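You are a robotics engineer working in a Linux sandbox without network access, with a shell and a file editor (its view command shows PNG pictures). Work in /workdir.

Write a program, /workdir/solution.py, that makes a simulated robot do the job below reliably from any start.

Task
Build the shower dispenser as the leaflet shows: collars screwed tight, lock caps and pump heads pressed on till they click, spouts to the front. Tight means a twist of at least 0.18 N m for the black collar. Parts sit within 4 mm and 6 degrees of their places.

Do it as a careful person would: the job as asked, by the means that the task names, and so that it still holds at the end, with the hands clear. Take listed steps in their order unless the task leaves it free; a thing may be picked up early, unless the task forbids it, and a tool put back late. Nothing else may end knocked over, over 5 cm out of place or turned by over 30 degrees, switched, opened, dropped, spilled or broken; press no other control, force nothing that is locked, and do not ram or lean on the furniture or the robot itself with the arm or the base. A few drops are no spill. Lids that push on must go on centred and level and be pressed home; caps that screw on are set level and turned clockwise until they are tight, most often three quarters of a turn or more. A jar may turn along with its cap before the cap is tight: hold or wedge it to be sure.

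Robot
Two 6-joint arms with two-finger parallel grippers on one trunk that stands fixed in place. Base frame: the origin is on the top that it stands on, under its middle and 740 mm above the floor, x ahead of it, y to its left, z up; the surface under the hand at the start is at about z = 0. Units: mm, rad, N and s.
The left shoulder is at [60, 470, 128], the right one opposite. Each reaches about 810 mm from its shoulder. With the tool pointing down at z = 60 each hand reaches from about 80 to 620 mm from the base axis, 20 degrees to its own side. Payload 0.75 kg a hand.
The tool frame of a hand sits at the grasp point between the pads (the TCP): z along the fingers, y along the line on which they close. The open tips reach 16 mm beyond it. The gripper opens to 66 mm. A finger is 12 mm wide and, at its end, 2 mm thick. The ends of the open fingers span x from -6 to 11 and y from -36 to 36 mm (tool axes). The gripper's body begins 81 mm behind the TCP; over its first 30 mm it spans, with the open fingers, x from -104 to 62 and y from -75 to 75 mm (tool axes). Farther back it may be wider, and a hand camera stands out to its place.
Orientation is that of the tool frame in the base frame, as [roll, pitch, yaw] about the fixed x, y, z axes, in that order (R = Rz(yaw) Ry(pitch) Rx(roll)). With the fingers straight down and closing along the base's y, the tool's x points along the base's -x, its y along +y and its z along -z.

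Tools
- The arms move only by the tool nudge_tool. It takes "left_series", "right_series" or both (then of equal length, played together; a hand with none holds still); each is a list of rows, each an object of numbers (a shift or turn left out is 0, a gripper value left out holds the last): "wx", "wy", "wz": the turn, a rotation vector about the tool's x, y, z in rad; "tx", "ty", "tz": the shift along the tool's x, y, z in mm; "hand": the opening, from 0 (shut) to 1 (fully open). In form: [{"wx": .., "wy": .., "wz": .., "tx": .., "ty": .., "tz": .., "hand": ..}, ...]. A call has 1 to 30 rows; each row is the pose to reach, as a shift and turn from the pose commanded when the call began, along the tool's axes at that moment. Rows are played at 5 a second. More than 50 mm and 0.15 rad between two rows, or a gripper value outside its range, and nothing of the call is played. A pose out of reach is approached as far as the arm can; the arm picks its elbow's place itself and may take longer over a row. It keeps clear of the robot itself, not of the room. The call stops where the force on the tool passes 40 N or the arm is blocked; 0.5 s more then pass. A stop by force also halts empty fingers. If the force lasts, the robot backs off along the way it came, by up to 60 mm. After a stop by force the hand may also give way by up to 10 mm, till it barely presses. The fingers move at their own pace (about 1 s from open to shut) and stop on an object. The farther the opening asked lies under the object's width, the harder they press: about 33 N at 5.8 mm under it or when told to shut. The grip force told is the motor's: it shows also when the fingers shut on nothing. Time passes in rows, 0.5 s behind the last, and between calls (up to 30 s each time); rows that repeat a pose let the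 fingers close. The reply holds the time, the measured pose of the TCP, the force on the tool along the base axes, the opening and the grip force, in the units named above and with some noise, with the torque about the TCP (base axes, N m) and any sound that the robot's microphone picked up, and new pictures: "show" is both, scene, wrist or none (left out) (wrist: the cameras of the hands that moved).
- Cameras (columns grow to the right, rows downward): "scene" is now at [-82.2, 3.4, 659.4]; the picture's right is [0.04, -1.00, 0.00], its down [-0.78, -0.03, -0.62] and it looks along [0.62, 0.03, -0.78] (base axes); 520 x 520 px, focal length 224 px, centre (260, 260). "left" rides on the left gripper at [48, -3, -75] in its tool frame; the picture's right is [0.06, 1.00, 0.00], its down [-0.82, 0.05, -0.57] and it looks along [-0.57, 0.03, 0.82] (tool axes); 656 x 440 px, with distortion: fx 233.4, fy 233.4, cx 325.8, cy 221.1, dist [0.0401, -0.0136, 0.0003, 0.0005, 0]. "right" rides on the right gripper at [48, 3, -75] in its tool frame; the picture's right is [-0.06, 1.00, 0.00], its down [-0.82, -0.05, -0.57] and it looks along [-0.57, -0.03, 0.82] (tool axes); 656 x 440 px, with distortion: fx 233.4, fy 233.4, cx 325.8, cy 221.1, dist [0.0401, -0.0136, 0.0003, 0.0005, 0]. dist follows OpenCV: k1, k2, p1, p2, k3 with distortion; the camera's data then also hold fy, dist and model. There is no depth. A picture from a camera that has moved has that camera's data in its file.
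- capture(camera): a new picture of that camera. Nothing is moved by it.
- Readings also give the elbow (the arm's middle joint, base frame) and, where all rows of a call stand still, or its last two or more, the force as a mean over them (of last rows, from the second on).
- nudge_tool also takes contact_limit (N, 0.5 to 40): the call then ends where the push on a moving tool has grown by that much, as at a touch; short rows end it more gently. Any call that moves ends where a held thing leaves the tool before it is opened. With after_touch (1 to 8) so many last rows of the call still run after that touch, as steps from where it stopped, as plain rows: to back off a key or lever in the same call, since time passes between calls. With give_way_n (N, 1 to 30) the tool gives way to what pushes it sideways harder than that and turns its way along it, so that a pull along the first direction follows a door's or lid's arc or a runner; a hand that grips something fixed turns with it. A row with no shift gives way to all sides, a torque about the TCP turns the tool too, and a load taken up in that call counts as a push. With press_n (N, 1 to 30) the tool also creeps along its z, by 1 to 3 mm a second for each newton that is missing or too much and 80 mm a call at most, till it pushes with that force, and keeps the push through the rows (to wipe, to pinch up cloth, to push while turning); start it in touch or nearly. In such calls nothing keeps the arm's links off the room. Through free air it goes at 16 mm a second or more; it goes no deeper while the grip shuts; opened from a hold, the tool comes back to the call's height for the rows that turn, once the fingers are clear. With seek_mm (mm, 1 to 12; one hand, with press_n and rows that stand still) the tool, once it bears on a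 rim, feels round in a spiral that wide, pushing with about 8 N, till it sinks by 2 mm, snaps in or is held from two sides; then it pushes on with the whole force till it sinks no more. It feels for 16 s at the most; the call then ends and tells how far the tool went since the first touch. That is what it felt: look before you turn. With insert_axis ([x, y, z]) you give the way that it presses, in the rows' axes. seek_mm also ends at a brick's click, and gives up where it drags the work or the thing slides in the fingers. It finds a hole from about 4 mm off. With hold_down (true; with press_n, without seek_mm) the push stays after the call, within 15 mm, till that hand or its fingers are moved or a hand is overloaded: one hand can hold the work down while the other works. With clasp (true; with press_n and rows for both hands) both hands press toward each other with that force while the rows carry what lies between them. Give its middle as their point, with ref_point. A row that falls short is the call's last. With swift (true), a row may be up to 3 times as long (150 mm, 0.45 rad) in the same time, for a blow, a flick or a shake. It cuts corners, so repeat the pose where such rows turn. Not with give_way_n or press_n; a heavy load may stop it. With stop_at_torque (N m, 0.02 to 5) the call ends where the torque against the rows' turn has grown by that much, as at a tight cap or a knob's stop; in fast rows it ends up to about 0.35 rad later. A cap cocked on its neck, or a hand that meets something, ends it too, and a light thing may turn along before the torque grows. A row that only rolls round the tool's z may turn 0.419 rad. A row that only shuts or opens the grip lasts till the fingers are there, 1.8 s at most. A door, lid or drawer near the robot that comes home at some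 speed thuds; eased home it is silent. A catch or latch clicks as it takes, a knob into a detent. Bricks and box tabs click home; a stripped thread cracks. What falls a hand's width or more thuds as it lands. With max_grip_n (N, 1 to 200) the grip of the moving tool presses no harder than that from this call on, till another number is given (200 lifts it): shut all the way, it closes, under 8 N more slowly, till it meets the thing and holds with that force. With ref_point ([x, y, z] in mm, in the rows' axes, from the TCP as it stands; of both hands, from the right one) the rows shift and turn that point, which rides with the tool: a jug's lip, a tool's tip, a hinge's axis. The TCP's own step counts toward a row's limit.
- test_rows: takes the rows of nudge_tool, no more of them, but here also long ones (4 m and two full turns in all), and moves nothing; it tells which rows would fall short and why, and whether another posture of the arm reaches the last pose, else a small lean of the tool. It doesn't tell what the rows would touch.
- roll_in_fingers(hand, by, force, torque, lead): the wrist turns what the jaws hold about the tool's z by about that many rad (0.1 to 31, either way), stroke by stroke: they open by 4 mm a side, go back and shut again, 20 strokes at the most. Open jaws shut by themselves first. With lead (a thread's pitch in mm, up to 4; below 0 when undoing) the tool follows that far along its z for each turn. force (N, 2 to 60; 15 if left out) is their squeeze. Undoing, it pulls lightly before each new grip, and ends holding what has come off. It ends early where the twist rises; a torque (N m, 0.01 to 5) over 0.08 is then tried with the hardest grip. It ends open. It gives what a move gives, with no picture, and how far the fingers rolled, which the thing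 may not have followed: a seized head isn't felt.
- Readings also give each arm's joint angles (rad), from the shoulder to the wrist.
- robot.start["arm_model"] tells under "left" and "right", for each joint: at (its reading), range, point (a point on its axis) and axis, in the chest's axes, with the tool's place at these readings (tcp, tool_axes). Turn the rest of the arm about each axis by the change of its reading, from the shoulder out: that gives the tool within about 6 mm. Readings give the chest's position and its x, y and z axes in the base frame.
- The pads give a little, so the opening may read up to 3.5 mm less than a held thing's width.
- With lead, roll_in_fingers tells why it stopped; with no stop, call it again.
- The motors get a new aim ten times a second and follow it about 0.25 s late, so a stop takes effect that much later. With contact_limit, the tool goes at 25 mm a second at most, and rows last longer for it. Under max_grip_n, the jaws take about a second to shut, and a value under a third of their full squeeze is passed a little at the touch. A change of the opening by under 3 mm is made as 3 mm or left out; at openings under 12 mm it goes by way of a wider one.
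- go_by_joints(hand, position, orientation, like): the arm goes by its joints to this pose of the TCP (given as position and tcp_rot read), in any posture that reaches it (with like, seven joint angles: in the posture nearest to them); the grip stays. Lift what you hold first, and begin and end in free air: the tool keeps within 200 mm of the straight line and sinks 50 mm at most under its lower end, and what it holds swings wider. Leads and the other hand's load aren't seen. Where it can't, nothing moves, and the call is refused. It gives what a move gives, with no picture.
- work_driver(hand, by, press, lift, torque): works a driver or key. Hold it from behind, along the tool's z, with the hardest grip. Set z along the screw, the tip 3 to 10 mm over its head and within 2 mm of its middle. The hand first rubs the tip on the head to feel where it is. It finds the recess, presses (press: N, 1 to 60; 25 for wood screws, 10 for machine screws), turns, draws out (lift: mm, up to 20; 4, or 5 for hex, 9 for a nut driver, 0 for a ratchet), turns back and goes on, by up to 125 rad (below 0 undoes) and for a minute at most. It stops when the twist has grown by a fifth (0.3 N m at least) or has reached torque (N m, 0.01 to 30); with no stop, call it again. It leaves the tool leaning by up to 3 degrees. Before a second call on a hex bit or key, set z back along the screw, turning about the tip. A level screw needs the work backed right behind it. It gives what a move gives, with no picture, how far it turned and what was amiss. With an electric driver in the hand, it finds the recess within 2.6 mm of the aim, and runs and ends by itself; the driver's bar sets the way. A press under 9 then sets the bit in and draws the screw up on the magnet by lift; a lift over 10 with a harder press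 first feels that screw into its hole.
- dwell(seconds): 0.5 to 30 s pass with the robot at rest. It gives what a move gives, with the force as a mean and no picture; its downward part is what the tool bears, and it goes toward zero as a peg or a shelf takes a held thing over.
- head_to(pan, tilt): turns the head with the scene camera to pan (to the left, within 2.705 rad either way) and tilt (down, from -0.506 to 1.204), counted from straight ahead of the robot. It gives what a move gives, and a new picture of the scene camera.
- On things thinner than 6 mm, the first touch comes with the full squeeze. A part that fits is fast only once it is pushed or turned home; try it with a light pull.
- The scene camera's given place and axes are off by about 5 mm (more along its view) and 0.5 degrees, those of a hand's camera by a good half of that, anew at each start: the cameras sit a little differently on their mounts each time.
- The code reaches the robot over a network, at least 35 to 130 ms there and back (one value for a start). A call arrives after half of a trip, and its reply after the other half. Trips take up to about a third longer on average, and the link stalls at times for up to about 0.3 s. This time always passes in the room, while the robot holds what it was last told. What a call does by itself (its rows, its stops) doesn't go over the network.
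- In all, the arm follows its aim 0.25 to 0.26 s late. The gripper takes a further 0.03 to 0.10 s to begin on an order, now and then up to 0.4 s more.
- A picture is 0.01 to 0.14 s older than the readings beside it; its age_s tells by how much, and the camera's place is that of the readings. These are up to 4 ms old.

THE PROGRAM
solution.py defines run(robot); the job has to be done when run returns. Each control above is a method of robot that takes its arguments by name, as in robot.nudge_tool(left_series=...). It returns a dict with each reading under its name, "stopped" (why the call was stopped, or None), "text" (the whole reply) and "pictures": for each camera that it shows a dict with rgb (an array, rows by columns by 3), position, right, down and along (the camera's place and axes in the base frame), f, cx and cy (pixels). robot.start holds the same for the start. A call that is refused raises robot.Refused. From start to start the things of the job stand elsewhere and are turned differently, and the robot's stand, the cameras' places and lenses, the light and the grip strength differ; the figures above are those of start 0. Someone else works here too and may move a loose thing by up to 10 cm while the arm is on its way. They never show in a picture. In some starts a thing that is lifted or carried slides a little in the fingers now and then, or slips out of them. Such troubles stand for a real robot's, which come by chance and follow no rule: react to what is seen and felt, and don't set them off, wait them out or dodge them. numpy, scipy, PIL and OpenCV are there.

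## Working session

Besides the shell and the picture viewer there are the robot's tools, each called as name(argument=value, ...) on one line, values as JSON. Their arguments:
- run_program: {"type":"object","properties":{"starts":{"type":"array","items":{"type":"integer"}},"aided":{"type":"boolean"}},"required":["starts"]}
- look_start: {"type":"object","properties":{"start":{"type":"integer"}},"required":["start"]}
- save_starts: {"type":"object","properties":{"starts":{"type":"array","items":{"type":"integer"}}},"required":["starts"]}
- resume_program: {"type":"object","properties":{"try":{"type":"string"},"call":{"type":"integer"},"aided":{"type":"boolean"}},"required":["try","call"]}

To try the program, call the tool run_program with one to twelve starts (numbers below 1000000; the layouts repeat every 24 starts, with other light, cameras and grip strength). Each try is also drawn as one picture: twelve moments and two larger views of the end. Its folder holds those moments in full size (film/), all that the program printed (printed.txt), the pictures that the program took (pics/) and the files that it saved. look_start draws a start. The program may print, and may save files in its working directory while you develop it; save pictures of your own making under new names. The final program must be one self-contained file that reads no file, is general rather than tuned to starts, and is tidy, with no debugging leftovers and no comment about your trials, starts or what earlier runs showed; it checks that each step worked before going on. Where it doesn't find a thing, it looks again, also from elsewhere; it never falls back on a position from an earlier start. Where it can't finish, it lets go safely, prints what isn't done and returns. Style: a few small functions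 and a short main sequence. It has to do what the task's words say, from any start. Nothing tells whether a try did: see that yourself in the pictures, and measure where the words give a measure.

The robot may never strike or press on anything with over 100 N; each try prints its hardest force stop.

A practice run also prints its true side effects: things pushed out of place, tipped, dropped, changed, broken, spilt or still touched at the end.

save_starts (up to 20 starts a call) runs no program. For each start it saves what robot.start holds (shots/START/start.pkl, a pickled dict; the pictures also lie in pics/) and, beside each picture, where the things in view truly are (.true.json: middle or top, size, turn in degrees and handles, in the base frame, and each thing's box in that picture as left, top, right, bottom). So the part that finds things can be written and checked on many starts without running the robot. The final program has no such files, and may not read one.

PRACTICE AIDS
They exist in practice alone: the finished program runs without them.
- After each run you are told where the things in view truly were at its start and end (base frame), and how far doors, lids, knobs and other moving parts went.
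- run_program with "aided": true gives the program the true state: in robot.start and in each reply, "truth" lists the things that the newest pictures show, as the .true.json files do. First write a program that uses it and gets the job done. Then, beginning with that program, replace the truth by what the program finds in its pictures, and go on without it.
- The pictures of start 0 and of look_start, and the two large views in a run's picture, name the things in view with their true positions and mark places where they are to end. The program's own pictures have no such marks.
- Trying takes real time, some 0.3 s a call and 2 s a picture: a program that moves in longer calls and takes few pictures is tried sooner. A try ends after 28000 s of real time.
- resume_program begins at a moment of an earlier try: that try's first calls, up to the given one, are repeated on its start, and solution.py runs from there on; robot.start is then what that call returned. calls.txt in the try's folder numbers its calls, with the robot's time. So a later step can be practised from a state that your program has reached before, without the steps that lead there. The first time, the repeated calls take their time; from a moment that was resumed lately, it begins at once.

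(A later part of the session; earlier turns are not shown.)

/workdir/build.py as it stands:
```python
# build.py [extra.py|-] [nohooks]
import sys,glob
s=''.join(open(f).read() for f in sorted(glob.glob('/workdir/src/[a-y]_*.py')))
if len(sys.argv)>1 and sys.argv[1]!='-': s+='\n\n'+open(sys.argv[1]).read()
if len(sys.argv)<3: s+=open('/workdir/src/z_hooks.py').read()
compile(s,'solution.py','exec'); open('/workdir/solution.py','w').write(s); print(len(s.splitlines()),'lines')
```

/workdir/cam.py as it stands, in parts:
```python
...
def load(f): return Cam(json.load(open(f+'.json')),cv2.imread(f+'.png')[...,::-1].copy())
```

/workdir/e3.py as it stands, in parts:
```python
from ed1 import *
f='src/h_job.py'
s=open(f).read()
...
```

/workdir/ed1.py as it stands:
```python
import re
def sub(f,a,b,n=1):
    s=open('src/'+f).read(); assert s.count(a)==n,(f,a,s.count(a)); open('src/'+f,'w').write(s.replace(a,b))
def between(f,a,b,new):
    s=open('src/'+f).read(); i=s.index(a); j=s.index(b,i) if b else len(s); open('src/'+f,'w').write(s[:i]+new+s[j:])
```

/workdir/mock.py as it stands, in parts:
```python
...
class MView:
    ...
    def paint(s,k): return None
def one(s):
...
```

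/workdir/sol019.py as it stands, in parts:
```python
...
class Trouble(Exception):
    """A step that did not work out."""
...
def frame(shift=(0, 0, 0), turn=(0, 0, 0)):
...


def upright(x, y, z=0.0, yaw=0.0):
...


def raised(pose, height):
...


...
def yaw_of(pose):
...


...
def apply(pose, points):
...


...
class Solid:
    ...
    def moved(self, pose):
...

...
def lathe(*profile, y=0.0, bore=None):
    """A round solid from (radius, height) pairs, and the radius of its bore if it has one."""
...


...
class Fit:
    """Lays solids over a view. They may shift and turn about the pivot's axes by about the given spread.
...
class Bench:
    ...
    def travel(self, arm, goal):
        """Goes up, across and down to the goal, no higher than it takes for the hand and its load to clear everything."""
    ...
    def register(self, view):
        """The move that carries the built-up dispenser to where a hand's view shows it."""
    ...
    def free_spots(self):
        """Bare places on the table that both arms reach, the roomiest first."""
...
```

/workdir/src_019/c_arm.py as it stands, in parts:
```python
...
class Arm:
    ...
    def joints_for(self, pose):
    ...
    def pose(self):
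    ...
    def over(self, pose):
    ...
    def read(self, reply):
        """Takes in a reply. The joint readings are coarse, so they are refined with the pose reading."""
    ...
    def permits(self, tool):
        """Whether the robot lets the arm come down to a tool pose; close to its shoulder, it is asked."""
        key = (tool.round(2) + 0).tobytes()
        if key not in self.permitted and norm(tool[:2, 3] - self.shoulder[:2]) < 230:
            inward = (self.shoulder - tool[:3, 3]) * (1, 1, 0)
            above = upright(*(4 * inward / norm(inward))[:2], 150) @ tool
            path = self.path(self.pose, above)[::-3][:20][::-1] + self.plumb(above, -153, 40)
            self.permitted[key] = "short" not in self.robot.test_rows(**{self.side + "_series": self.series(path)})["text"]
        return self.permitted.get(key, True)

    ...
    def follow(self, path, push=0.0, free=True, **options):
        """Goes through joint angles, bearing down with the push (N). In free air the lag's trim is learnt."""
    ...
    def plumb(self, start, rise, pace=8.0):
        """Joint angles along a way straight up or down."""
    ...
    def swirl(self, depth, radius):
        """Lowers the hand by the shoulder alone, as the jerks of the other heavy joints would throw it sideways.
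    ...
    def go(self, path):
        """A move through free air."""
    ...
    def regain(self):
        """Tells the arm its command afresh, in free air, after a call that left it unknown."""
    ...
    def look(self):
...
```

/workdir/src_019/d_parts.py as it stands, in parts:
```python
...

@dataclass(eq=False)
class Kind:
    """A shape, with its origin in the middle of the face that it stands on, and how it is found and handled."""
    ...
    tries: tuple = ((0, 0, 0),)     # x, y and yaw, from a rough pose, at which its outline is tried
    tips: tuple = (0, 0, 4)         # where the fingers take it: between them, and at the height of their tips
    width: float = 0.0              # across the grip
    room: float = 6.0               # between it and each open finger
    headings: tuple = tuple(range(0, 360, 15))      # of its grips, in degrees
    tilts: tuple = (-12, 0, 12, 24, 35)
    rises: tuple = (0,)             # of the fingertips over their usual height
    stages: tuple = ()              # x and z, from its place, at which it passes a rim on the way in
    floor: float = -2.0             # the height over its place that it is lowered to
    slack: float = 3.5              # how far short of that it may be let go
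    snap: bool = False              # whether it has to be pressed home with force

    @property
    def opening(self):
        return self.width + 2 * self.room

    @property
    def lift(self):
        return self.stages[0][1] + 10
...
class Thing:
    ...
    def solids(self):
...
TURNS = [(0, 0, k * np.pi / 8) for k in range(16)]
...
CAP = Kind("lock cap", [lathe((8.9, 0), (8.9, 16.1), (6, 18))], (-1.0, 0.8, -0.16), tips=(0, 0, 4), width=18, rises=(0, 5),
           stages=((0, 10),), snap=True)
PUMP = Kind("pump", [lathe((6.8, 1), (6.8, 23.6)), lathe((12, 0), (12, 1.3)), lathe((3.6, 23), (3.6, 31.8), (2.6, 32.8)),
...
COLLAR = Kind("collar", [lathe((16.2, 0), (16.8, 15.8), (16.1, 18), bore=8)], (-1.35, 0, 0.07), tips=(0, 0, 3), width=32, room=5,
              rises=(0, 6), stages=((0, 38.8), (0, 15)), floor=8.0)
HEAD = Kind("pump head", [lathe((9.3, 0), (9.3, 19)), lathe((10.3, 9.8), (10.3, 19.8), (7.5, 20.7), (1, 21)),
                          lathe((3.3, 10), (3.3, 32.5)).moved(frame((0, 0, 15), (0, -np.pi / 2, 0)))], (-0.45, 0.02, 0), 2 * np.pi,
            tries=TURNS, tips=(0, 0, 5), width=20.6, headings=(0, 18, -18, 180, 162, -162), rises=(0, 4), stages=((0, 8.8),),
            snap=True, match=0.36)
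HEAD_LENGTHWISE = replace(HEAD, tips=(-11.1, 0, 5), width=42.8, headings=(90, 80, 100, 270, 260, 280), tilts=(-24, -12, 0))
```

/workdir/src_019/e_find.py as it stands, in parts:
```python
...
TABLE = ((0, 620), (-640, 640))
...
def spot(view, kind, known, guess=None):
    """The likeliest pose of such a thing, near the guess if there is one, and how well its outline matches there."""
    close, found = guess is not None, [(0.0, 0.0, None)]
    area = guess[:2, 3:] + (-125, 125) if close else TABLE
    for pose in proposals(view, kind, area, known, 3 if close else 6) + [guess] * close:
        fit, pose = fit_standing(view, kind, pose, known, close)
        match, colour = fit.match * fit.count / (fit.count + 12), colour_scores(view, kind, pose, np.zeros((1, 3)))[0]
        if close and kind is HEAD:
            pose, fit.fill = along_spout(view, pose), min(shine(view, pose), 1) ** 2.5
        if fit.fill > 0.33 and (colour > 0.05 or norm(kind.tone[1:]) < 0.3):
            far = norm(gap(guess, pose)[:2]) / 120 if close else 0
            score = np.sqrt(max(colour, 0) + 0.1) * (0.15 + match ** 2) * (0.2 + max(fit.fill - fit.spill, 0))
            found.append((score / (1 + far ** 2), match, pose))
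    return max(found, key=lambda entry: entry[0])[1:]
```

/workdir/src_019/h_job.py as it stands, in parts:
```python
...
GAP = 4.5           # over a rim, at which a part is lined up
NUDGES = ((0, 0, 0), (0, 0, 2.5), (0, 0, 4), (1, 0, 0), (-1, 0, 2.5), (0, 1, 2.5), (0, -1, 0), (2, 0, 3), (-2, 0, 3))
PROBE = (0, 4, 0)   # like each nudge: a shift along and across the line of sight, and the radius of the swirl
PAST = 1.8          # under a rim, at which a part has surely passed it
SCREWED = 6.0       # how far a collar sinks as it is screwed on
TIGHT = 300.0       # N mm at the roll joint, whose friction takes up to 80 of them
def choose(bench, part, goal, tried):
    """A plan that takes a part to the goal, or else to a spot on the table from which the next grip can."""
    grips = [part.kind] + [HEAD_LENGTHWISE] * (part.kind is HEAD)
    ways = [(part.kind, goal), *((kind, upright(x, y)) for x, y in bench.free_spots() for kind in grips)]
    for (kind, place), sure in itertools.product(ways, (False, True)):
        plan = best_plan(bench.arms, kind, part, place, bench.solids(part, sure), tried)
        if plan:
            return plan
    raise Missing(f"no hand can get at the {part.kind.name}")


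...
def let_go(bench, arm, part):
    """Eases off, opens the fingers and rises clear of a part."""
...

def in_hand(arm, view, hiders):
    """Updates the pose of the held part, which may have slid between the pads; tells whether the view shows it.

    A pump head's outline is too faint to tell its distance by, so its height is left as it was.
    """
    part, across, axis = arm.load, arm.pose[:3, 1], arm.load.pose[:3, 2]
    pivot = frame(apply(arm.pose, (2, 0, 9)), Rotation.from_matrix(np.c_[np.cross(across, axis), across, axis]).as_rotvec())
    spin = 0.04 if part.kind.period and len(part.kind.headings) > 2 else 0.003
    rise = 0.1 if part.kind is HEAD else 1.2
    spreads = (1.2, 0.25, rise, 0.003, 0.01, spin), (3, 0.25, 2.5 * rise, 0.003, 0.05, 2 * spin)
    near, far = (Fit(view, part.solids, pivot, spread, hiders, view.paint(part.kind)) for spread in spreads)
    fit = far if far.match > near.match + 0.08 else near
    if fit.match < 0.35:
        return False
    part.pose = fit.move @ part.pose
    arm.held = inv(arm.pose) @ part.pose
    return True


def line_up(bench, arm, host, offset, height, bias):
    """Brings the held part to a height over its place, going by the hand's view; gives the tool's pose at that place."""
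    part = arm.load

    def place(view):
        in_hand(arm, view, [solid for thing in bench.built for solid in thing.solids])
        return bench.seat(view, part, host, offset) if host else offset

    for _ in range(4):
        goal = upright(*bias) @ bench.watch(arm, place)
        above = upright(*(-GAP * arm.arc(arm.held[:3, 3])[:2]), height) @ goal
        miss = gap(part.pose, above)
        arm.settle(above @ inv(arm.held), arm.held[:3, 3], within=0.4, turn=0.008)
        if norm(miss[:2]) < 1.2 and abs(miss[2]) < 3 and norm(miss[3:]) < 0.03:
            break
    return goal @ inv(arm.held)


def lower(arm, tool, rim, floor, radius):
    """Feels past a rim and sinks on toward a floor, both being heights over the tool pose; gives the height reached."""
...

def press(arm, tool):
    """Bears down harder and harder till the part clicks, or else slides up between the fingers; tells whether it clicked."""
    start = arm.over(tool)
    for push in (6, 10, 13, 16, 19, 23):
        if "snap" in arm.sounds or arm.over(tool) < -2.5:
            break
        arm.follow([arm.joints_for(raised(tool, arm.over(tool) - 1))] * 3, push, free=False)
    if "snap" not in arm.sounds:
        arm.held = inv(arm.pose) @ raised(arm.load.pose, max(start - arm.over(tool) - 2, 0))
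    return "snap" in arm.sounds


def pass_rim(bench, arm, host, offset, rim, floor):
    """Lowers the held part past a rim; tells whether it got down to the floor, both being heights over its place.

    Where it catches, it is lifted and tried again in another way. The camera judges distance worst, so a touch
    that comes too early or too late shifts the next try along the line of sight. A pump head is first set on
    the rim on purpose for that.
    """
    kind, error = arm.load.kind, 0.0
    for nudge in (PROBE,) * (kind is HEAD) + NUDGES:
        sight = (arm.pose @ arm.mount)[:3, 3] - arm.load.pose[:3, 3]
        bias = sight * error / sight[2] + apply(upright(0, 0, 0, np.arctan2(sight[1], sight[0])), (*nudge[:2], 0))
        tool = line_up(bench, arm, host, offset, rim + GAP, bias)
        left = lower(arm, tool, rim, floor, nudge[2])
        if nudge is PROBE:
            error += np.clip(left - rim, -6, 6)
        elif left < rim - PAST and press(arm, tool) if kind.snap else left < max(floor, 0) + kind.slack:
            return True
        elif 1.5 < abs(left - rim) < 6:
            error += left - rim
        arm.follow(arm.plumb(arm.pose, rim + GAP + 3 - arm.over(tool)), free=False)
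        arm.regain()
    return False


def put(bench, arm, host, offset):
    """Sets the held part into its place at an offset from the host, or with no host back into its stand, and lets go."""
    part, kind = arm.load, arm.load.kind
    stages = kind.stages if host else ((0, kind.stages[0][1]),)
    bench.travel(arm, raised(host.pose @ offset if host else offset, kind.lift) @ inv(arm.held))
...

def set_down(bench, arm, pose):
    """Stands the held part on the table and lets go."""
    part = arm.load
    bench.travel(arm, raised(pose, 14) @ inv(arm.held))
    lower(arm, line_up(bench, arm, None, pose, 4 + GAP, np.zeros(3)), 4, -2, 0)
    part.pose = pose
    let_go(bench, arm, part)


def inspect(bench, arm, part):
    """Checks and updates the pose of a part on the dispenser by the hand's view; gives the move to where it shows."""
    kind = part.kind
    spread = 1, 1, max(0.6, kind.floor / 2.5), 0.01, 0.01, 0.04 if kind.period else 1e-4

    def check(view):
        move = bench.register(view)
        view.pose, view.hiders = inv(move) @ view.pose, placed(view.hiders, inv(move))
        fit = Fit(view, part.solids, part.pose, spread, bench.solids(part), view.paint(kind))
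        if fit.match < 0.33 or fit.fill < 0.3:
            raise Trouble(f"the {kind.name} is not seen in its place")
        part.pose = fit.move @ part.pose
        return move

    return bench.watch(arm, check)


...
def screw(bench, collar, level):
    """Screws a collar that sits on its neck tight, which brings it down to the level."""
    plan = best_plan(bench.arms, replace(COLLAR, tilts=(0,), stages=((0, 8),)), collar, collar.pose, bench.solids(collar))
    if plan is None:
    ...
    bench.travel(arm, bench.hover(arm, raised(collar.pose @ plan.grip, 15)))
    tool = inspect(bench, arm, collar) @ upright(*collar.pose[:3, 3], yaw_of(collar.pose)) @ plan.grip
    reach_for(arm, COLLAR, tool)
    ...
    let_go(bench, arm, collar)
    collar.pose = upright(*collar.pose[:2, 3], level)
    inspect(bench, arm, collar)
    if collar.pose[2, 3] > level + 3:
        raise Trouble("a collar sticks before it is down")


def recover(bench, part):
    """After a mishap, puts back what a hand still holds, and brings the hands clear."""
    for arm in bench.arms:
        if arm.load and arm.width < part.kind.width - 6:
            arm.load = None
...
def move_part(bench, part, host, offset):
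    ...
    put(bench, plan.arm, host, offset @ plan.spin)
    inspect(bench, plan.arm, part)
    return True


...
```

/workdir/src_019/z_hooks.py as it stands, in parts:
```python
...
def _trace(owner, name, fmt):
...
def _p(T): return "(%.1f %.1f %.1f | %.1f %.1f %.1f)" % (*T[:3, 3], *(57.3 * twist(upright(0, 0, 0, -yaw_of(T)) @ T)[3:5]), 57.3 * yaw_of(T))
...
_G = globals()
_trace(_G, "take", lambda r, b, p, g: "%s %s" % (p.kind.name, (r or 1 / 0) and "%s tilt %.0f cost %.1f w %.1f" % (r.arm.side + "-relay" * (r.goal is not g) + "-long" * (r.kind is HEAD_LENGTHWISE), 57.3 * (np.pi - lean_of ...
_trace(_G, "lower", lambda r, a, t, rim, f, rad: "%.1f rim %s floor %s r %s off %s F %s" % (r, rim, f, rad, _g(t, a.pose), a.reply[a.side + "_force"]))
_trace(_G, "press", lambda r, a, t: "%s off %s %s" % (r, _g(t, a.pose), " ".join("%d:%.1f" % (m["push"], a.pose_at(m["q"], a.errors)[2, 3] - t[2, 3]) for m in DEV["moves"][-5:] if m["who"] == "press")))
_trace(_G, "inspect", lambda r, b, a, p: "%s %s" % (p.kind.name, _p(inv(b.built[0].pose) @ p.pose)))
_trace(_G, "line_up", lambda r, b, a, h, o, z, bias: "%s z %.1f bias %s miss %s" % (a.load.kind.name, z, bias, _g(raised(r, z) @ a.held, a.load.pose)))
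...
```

```bash
cd /workdir && cat > e4.py <<'EOF'
from ed1 import *
P,J,F,E='src/d_parts.py','src/h_job.py','src/f_plan.py','src/e_find.py'
s=open(P).read()
a=s.index('HEAD = Kind(')
s=s[:a]+'''HEAD = Kind("pump head", [lathe((10.4, 0), (10.4, 19)), lathe((10.35, 9), (10.35, 20.3), (9, 21)),
                          lathe((3.7, 10), (3.7, 32.5)).moved(frame((0, 0, 14.5), (0, -np.pi / 2, 0)))], (-0.45, 0.02, 0), 2 * np.pi,
            match=0.36, tries=TURNS, tips=(0, 0, 5), width=20.6, headings=(0, 18, -18, 180, 162, -162), tilts=(-12, 0, 12), rises=(0, 4),
            stages=((0, 8.8),), nudges=(PROBE, *NUDGES[:2], (1.5, 0, 2.5), (-1.5, 0, 2.5), (0, 1.5, 2.5), (0, -1.5, 2.5)), push=16)
# Grips that only serve to fetch a pump head from a cramped spot: along its spout, or at a slant that swings the spout aside.
HEAD_FETCHES = [replace(HEAD, tips=(-11.1, 0, 5), width=42.8, headings=(75, 90, 105, 255, 270, 285), tilts=(-24, -12, 0)),
                replace(HEAD, tips=(-3, 0, 5), room=22, tilts=(-24, -12, 0), headings=[h for h in range(0, 360, 15) if abs(h % 180 - 90) > 20])]
'''
s=s.replace('''@dataclass(eq=False)
class Kind:''','''# Ways to try a part on a rim: a shift along and across the line of sight, and the radius of a swirl.
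NUDGES = ((0, 0, 0), (0, 0, 2.5), (0, 0, 4), (1, 0, 0), (-1, 0, 2.5), (0, 1, 2.5), (0, -1, 0), (2, 0, 3), (-2, 0, 3))
PROBE = (0, 4, 0)


@dataclass(eq=False)
class Kind:''')
s=s.replace('''    floor: float = -2.0 ''','''    nudges: tuple = NUDGES
    floor: float = -2.0 ''')
s=s.replace("    snap: bool = False              # whether it has to be pressed home with force","    push: float = 0.0               # the most that it is pressed home with, if it has to click")
s=s.replace("stages=((0, 10),), snap=True)","stages=((0, 10),), push=23)")
open(P,'w').write(s)
s=open(J).read()
a=s.index('NUDGES = '); b=s.index('PAST = '); s=s[:a]+s[b:]
open(J,'w').write(s)
sub(J,"grips = [part.kind] + [HEAD_LENGTHWISE] * (part.kind is HEAD)\n    ways = [(part.kind, goal), *((kind, upright(x, y)) for x, y in bench.free_spots() for kind in grips)]",
"grips, spots = [part.kind] + HEAD_FETCHES * (part.kind is HEAD), bench.free_spots()\n    ways = [(part.kind, goal), *((kind, upright(x, y)) for kind in grips for x, y in spots)]")
between(J,"def in_hand(","def line_up(",'''def in_hand(arm, view, hiders):
    """Updates the pose of the held part, which may have slid between the pads; tells whether the view shows it.

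    A pump head's outline is too faint to tell its height and lean by, so these are left as the grip gave them.
    """
    part, across, axis = arm.load, arm.pose[:3, 1], arm.load.pose[:3, 2]
    pivot = frame(apply(arm.pose, (2, 0, 9)), Rotation.from_matrix(np.c_[np.cross(across, axis), across, axis]).as_rotvec())
    spin = 0.04 if part.kind.period and len(part.kind.headings) > 2 else 0.003
    spreads = np.array([(1.2, 0.25, 1.2, 0.003, 0.01, spin), (3, 0.25, 3, 0.003, 0.05, 2 * spin)])
    if part.kind is HEAD:
        spreads[:, 2:5] = 0.1, 0.001, 0.001
    near, far = (Fit(view, part.solids, pivot, spread, hiders, view.paint(part.kind)) for spread in spreads)
    fit = far if far.match > near.match + 0.08 else near
    if fit.match < min(0.35, part.kind.match - 0.08):
        return False
    part.pose = fit.move @ part.pose
    arm.held = inv(arm.pose) @ part.pose
    return True


''')
between(J,"def press(","def set_down(",'''def press(arm, tool):
    """Bears down harder and harder till the part clicks, or else slides up between the fingers."""
    start = arm.over(tool)
    for push in (6, 10, 13, 16, 19, 23):
        if "snap" not in arm.sounds and arm.over(tool) > -2.5 and push <= arm.load.kind.push:
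            arm.follow([arm.joints_for(raised(tool, arm.over(tool) - 1))] * 3, push, free=False)
    if "snap" not in arm.sounds:
        arm.held = inv(arm.pose) @ raised(arm.load.pose, max(start - arm.over(tool) - 2, 0))


def pass_rim(bench, arm, host, offset, rim, floor):
    """Lowers the held part past a rim; tells whether it got down to the floor, both being heights over its place.

    Where it catches, it is lifted and tried again in another way. The camera judges distance worst, so a touch
    that comes too early or too late shifts the next try along the line of sight. A pump head is first set on
    the rim on purpose for that; as a vain push may tilt it in the fingers unseen, it gets no try after one.
    """
    kind, error = arm.load.kind, 0.0
    for nudge in kind.nudges:
        sight = (arm.pose @ arm.mount)[:3, 3] - arm.load.pose[:3, 3]
        bias = sight * error / sight[2] + apply(upright(0, 0, 0, np.arctan2(sight[1], sight[0])), (*nudge[:2], 0))
        tool = line_up(bench, arm, host, offset, rim + GAP, bias)
        left = lower(arm, tool, rim, floor, nudge[2])
        pressed = kind.push and left < rim - PAST and nudge is not PROBE
        if pressed:
            press(arm, tool)
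        if "snap" in arm.sounds if kind.push else left < max(floor, 0) + kind.slack:
            return True
        if nudge is PROBE or 1.5 < abs(left - rim) < 6:
            error += np.clip(left - rim, -6, 6)
        arm.follow(arm.plumb(arm.pose, rim + GAP + 3 - arm.over(tool)), free=False)
        arm.regain()
        if pressed and kind is HEAD:
            break
    return False


def keep_straight(bench, arm, goal):
    """Pulls the pump head in the fingers off again if it has clicked on with its spout askew."""
    arm.follow([arm.joints] * 2, free=False)
    view, head = arm.look(), arm.load
    with suppress(Trouble):
        goal = bench.register(view) @ goal
    if in_hand(arm, view, bench.solids(head)) and abs(yaw_of(inv(goal) @ head.pose)) > ASKEW:
        arm.follow(arm.plumb(arm.pose, head.kind.lift), -8, free=False)
        arm.regain()
        raise Trouble("a spout does not point to the front")


def put(bench, arm, host, offset):
    """Sets the held part into its place at an offset from the host, or with no host back into its stand, and lets go."""
    part, kind = arm.load, arm.load.kind
    stages = kind.stages if host else ((0, kind.stages[0][1]),)
    bench.travel(arm, raised(host.pose @ offset if host else offset, kind.lift) @ inv(arm.held))
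    for (x, rim), floor in zip(stages, [*(rim + GAP for _, rim in stages[1:]), kind.floor]):
        if not pass_rim(bench, arm, host, offset @ upright(x, 0), rim, floor):
            arm.go(arm.plumb(arm.pose, stages[0][1] - rim + 5))
            raise Trouble(f"the {kind.name} does not go into its place")
    if kind is HEAD:
        keep_straight(bench, arm, host.pose @ offset)
    part.pose = host.pose @ offset if host else offset
    let_go(bench, arm, part)


''')
sub(J,"SCREWED = ","ASKEW = 0.075       # the most that a spout may be turned from the front\nSCREWED = ")
sub(J,'''def inspect(bench, arm, part):
    """Checks and updates the pose of a part on the dispenser by the hand's view; gives the move to where it shows."""
    kind = part.kind
    spread = 1, 1, max(0.6, kind.floor / 2.5), 0.01, 0.01, 0.04 if kind.period else 1e-4
''','''def inspect(bench, arm, part, seated=True):
    """Checks and updates the pose of a part on the dispenser by the hand's view; gives the move to where it shows.

    A seated part has to show upright and at its proper height.
    """
    kind = part.kind
    spread = 1, 1, *((0.05, 1e-4, 1e-4) if seated else (3.2, 0.01, 0.01)), 0.04 if kind.period else 1e-4
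''')
sub(J,"tool = inspect(bench, arm, collar) @","tool = inspect(bench, arm, collar, seated=False) @")
sub(J,'''    collar.pose = upright(*collar.pose[:2, 3], level)
    inspect(bench, arm, collar)
    if collar.pose[2, 3] > level + 3:
        raise Trouble("a collar sticks before it is down")
''','''    collar.pose = upright(*collar.pose[:2, 3], level)
    inspect(bench, arm, collar, seated=False)
    if collar.pose[2, 3] > level + 3:
        raise Trouble("a collar sticks before it is down")
    collar.pose = upright(*collar.pose[:2, 3], level)
    inspect(bench, arm, collar)
    bottle, pump, _ = collar.stack
    bottle.pose[:2, 3] = pump.pose[:2, 3] = collar.pose[:2, 3]
    inspect(bench, arm, pump)
''')
sub(J,"    inspect(bench, plan.arm, part)\n","    inspect(bench, plan.arm, part, seated=part.kind is not COLLAR)\n")
sub(E,"        if fit.fill > 0.33 and (colour","        on_table = all(low < at < high for (low, high), at in zip(TABLE, pose[:2, 3]))\n        if on_table and fit.fill > 0.33 and (colour")
sub('src/c_arm.py',"upright(*(4 * inward","upright(*(2 * inward")
H='src/z_hooks.py'
sub(H,'"-long" * (r.kind is HEAD_LENGTHWISE)','"-long" * (r.kind is HEAD_FETCHES[0]) + "-slant" * (r.kind is HEAD_FETCHES[1])')
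sub(H,'lambda r, a, t: "%s off %s %s" % (r, _g','lambda r, a, t: "%s off %s %s" % ("snap" in a.sounds, _g')
sub(H,'_trace(_G, "inspect", lambda r, b, a, p:','_trace(_G, "keep_straight", lambda r, b, a, g: _p(inv(g) @ a.load.pose))\n_trace(_G, "inspect", lambda r, b, a, p, **k:')
EOF
python3 e4.py && python3 build.py && grep -n "snap" src/[a-h]_*.py | cut -c1-120; cat mock.py | sed -n 1,80p
```

```text
# ideal mock: kinematics only, vision replaced by the layout
from dv import *
import dv, traceback
from multiprocessing import Pool
def layout(s):
    th=[]
    for c in('scene','left','right'):
        for t in json.load(open(f'shots/{s}/pics/000_{c}.true.json'))['things']:
            if not any(t['name']==u['name'] and t['centre']==u['centre'] for u in th): th.append(t)
    P=max([t['centre'] for t in th if 'tube' in t['name']],key=lambda p:p[1]); xb,yb=P[0]-99.5,P[1]+244
    L=[(BASE,upright(xb,yb)),(RACK,upright(P[0],P[1]-56)),(LEAFLET,upright(xb+(120 if s in(2,5,10) else 228),yb-60*(s in(2,10))))]
    for t in th:
        n=t['name'].split(); x,y=t['centre'][:2]; a=np.radians(t['yaw'])
        if n[-1]=='bottle': L.append((BOTTLES[n[0]],upright(x,y,0,a)))
        if n[-1]=='plate': L.append((PLATES[n[0]],upright(x,y,4)))
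        if n[-1]=='bar': L.append((BAR,upright(x,y,12)))
        if n[-1]=='collar': L.append((COLLAR,upright(x,y)))
        if n[-1]=='head': L.append((HEAD,upright(x,y,0,a+np.pi/2*(1 if s%2 else -1))@frame((11,0,0))))
    rg=np.random.default_rng(s); n=0
    while n<2:
        p=np.array([xb-rg.uniform(80,190),yb-rg.uniform(40,200),5])
        if min(so.distance(p[None])[0] for k,T in L for so in placed(k.solids,T))>40 and norm(p)>90: L.append((CAP,upright(*p[:2]))); n+=1
    return L
class MFit:
    def __init__(s,*a,**k): s.move=np.eye(4); s.match=.9; s.count=200; s.step=np.zeros(6); s.covariance=np.eye(6)*1e-4; s.fill=1
class MView:
    def __init__(s,picture,pose=None,hiders=()): s.picture=picture; s.pose=np.eye(4) if pose is None else pose; s.hiders=list(hiders)
    def paint(s,k): return None
def one(s):
    L=layout(s); start=pickle.load(open(f'shots/{s}/start.pkl','rb')); out=[]; N=[0,0]
    class R:
        def head_to(s,**k): return dict(pictures=dict(scene={}))
        def test_rows(s,**k): return dict(text='')
    R.start=start; used=[]; R.Refused=KeyError
    def spot(view,kind,known,guess=None):
        if guess is not None: return .9,guess
        for i,(k,T) in enumerate(L):
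            if k is kind and i not in used: used.append(i); return .9,T
        return 0,None
    def play(A,aims,opening=None,**k):
        N[0]+=1; N[1]+=len(A.rows(aims)); A.aim=aims[-1]; A.reply=dict(stopped=None,text='',pictures={A.side:{}})
        if opening is not None: A.width=opening or cur[0].width
        return True
    def follow(A,path,push=0,free=True,**k):
        play(A,path); A.joints=path[-1]
        if A.load: A.load.pose=A.pose@A.held
        return True
    cur=[None]; rf=dv.reach_for; dv.reach_for=lambda a,k,t:(cur.__setitem__(0,k),rf(a,k,t)); hv=Bench.hover
    def hover(b,a,t):
        r=hv(b,a,t); r[2,3]-t[2,3]>50 and out.append('^%d'%(r[2,3]-t[2,3])); return r
    Bench.hover=hover; rd=Arm.read; tk=dv.take
    def take(b,part,goal):
        p=tk(b,part,goal); goal=p.goal
        if p: out.append('%s%s%d:%.0f'%(part.kind.name.split()[-1][:2],p.arm.side[0].upper(),round(57.3*(np.pi-lean_of(p.grip))),p.cost)+('>%d,%d'%(*goal[:2,3],) if goal[2,3]==0 else ''))
        return p
    Arm.play=play; Arm.follow=follow; Arm.regain=lambda A:None; Arm.read=lambda A,r: r and rd(A,r)
    dv.press=lambda a,t:True; dv.PROBE=None; dv.pass_rim=lambda b,a,h,o,r,f:(dv.lower(a,dv.line_up(b,a,h,o,r+GAP,np.zeros(3)),r,f,0),True)[1]; Arm.swirl=lambda A,d,r:follow(A,A.plumb(A.pose,-d)); dv.turn_down=lambda a,t:12.7; dv.spot=spot; dv.Fit=MFit; dv.View=MView; dv.take=take; dv.fit_standing=lambda v,k,p,*a:(.9,p); t=time.time()
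    try: dv.run(R())
    except Trouble as e: out.append('!! '+str(e))
    except Exception: out.append(traceback.format_exc()[-500:])
    Arm.read=rd; dv.take=tk; dv.reach_for=rf; Bench.hover=hv
    print(s,'%ds'%(time.time()-t),N,' '.join(out),flush=True)
if __name__=='__main__': Pool(2).map(one,[int(a) for a in sys.argv[1:]] or range(24),1)Traceback (most recent call last):
  File "/workdir/e4.py", line 29, in <module>
    sub(J,"grips = [part.kind] + [HEAD_LENGTHWISE] * (part.kind is HEAD)\n    ways = [(part.kind, goal), *((kind, upright(x, y)) for x, y in bench.free_spots() for kind in grips)]",
    ~~~^^^^^^^^^^^^^^^^^^^^^^^^^^^^^^^^^^^^^^^^^^^^^^^^^^^^^^^^^^^^^^^^^^^^^^^^^^^^^^^^^^^^^^^^^^^^^^^^^^^^^^^^^^^^^^^^^^^^^^^^^^^^^^^^^^^^^^^^^^^^^^^^^^^^^^^^^^^^^^^^^^^^^^^^^^^^^^
    "grips, spots = [part.kind] + HEAD_FETCHES * (part.kind is HEAD), bench.free_spots()\n    ways = [(part.kind, goal), *((kind, upright(x, y)) for kind in grips for x, y in spots)]")
    ^^^^^^^^^^^^^^^^^^^^^^^^^^^^^^^^^^^^^^^^^^^^^^^^^^^^^^^^^^^^^^^^^^^^^^^^^^^^^^^^^^^^^^^^^^^^^^^^^^^^^^^^^^^^^^^^^^^^^^^^^^^^^^^^^^^^^^^^^^^^^^^^^^^^^^^^^^^^^^^^^^^^^^^^^^^^^^^^^^^^
  File "/workdir/ed1.py", line 3, in sub
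    s=open('src/'+f).read(); assert s.count(a)==n,(f,a,s.count(a)); open('src/'+f,'w').write(s.replace(a,b))
      ~~~~^^^^^^^^^^
FileNotFoundError: [Errno 2] No such file or directory: 'src/src/h_job.py'
```

```bash
cd /workdir && cp src_019/*.py src/ && sed -i "s#open('src/'+f#open('src/'+f.replace('src/','')#g" ed1.py && cat ed1.py && python3 e4.py && python3 build.py && grep -n "snap" src/[a-h]_*.py | cut -c1-120; sed -i 's/dv.press=lambda a,t:True; dv.PROBE=None;/dv.press=lambda a,t:True; dv.print=lambda *a:out.append("!! "+" ".join(a));/' mock.py; export OMP_NUM_THREADS=1 OPENBLAS_NUM_THREADS=1; timeout 560 python3 mock.py | sed -e 's/bo.*coR[0-9]*:[0-9]* he/... he/' | cut -c1-200
```

```text
import re
def sub(f,a,b,n=1):
    s=open('src/'+f.replace('src/','')).read(); assert s.count(a)==n,(f,a,s.count(a)); open('src/'+f.replace('src/',''),'w').write(s.replace(a,b))
def between(f,a,b,new):
    s=open('src/'+f.replace('src/','')).read(); i=s.index(a); j=s.index(b,i) if b else len(s); open('src/'+f.replace('src/',''),'w').write(s[:i]+new+s[j:])
1538 lines
src/h_job.py:119:    while free and arm.over(tool) > floor + 1.5 and "snap" not in arm.sounds:
src/h_job.py:130:        if "snap" not in arm.sounds and arm.over(tool) > -2.5 and push <= arm.load.kind.push:
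src/h_job.py:132:    if "snap" not in arm.sounds:
src/h_job.py:152:        if "snap" in arm.sounds if kind.push else left < max(floor, 0) + kind.slack:
0 19s [509, 3223] ... heL12:2 heR12:4 heR12:1
1 21s [528, 3381] ... heL0:1 heR0:2>200,0 heL12:2 heR0:3
3 19s [528, 3393] ... heL0:1 heR12:2>200,0 heL12:2 heR0:1
2 21s [562, 3613] ... heR12:4 heR12:3 heR0:0
4 19s [541, 3308] ... heR0:2 ^59 heR12:6 heR12:1
5 20s [540, 3366] ... heR12:1 heR12:2 heR0:1
6 19s [528, 3426] ... heR12:3>200,0 heL12:2 heR12:4 heR0:2
7 19s [545, 3478] ... heR0:1>200,0 heL12:2 heR12:4>200,0 heL12:2 heR0:1
8 18s [528, 3422] ... heL0:3 heR12:3>200,0 heL12:2 heR0:1
9 18s [545, 3428] ... heR0:1>200,0 heL12:2 heR0:2>200,0 heL12:2 heR0:1
11 19s [545, 3466] ... heR0:1>200,0 heL12:2 heR12:3>200,0 heL12:2 heR0:1
10 32s [577, 3703] ... heR24:5>200,0 heR12:2 heR12:2 heR12:3
12 20s [545, 3579] ... heR0:3>200,0 heL12:2 heR12:2>200,0 heL12:2 heR12:3
13 16s [524, 3166] ... heR12:4 heR0:1 heR0:1
14 18s [541, 3289] ... heR12:1 heR12:3 heR12:4
15 19s [528, 3435] ... heL12:1 heR12:2>200,0 heL12:2 heR0:1
16 19s [545, 3532] ... heR12:2>200,0 heL0:2 heR0:2 ^59 heR12:5
17 20s [545, 3455] ... heL12:2 heR0:1>200,0 heL12:2 heR0:1
18 18s [524, 3273] ... heR12:3>200,0 heL12:2 heR12:3 heR12:2
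19 19s [547, 3567] ... heR0:1>200,0 heL12:2 heR12:2>200,0 heL12:2 heR0:1
20 18s [530, 3503] ... heL12:2 heR12:2>200,0 heL12:2 heR12:3
21 19s [528, 3380] ... heL12:3 heR0:2>200,0 heL12:2 heR0:3
22 23s [543, 3530] ... heR0:2>200,0 heL12:2 heL12:5 heR12:3
23 19s [524, 3220] ... heR12:3 heR0:1 heR0:0
```

```bash
cd /workdir && ls && wc -l src/*.py && cat lg && ls -d tries/* 2>/dev/null | tail -5
```

```text
baseV.pkl
baseV2.pkl
baseV3.pkl
bm.py
body.py
build.py
calG.pkl
cam.py
crop.py
dims.py
dv.py
e1.py
e2.py
e3.py
e4.py
ed1.py
ev.py
extra.py
fin.py
fingG.pkl
fingV.pkl
hand.pkl
heads.pkl
kin.py
l1.log
l1.pkl
l2.pkl
lg
lib0.py
loc.pkl
mkloc.py
mkx.py
mock.py
mont.py
old
pics
rep
rep1.log
rep13.log
replay.py
runs
sh.py
shots
show.py
sol015.py
sol017.py
sol019.py
solution.py
src
src_014
src_015
src_017
src_019
st.py
start0
t1.py
t10.py
t11.py
t12.py
t13.py
t14.py
t15.py
t16.py
t17.py
t18.py
t19.py
t2.py
t20.py
t21.py
t22.py
t23.py
t24.py
t25.py
t26.py
t27.py
t28.py
t29.py
t3.py
t30.py
t31.py
t32.py
t33.py
t34.py
t35.py
t36.py
t37.py
t38.py
t39.py
t39b.py
t4.py
t40.py
t41.py
t42.py
t43.py
t44.py
t45.py
t46.py
t47.py
t48.py
t49.py
t5.py
t50.py
t51.py
t52.py
t53.py
t54.py
t55.py
t56.py
t57.py
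t58.py
t6.py
t60.py
t61.py
t62.py
t63.py
t64.py
t65.py
t66.py
t67.py
t68.py
t69.py
t7.py
t70.py
t71.py
t72.py
t73.py
t8.py
t80.py
t81.py
t82.py
t83.py
t84.py
t85.py
t86.py
t87.py
t88.py
t89.py
t9.py
t90.py
t91.npy
t91.py
tab.py
v
x1.py
x2.py
x_body.py
x_feel.py
z.py
  146 src/a_geom.py
  177 src/b_vision.py
  271 src/c_arm.py
  105 src/d_parts.py
   88 src/e_find.py
   92 src/f_plan.py
  182 src/g_bench.py
  363 src/h_job.py
  114 src/z_hooks.py
 1538 total
#!/bin/bash
# lg RUN PATTERN [from] [to] [maxlines] [width]
grep -v -E "KEY|TEXT \['stops" runs/$1/dev.txt | grep -E "$2" | sed -e 's/np.float64//g' -e "s/, 'stops so far.*//" | awk -v a=${3:-0} -v b=${4:-99999} '{n=substr($1,2)+0; if(n>=a&&n<=b)print}' | cut -c1-${6:-170} | head -${5:-40}
```

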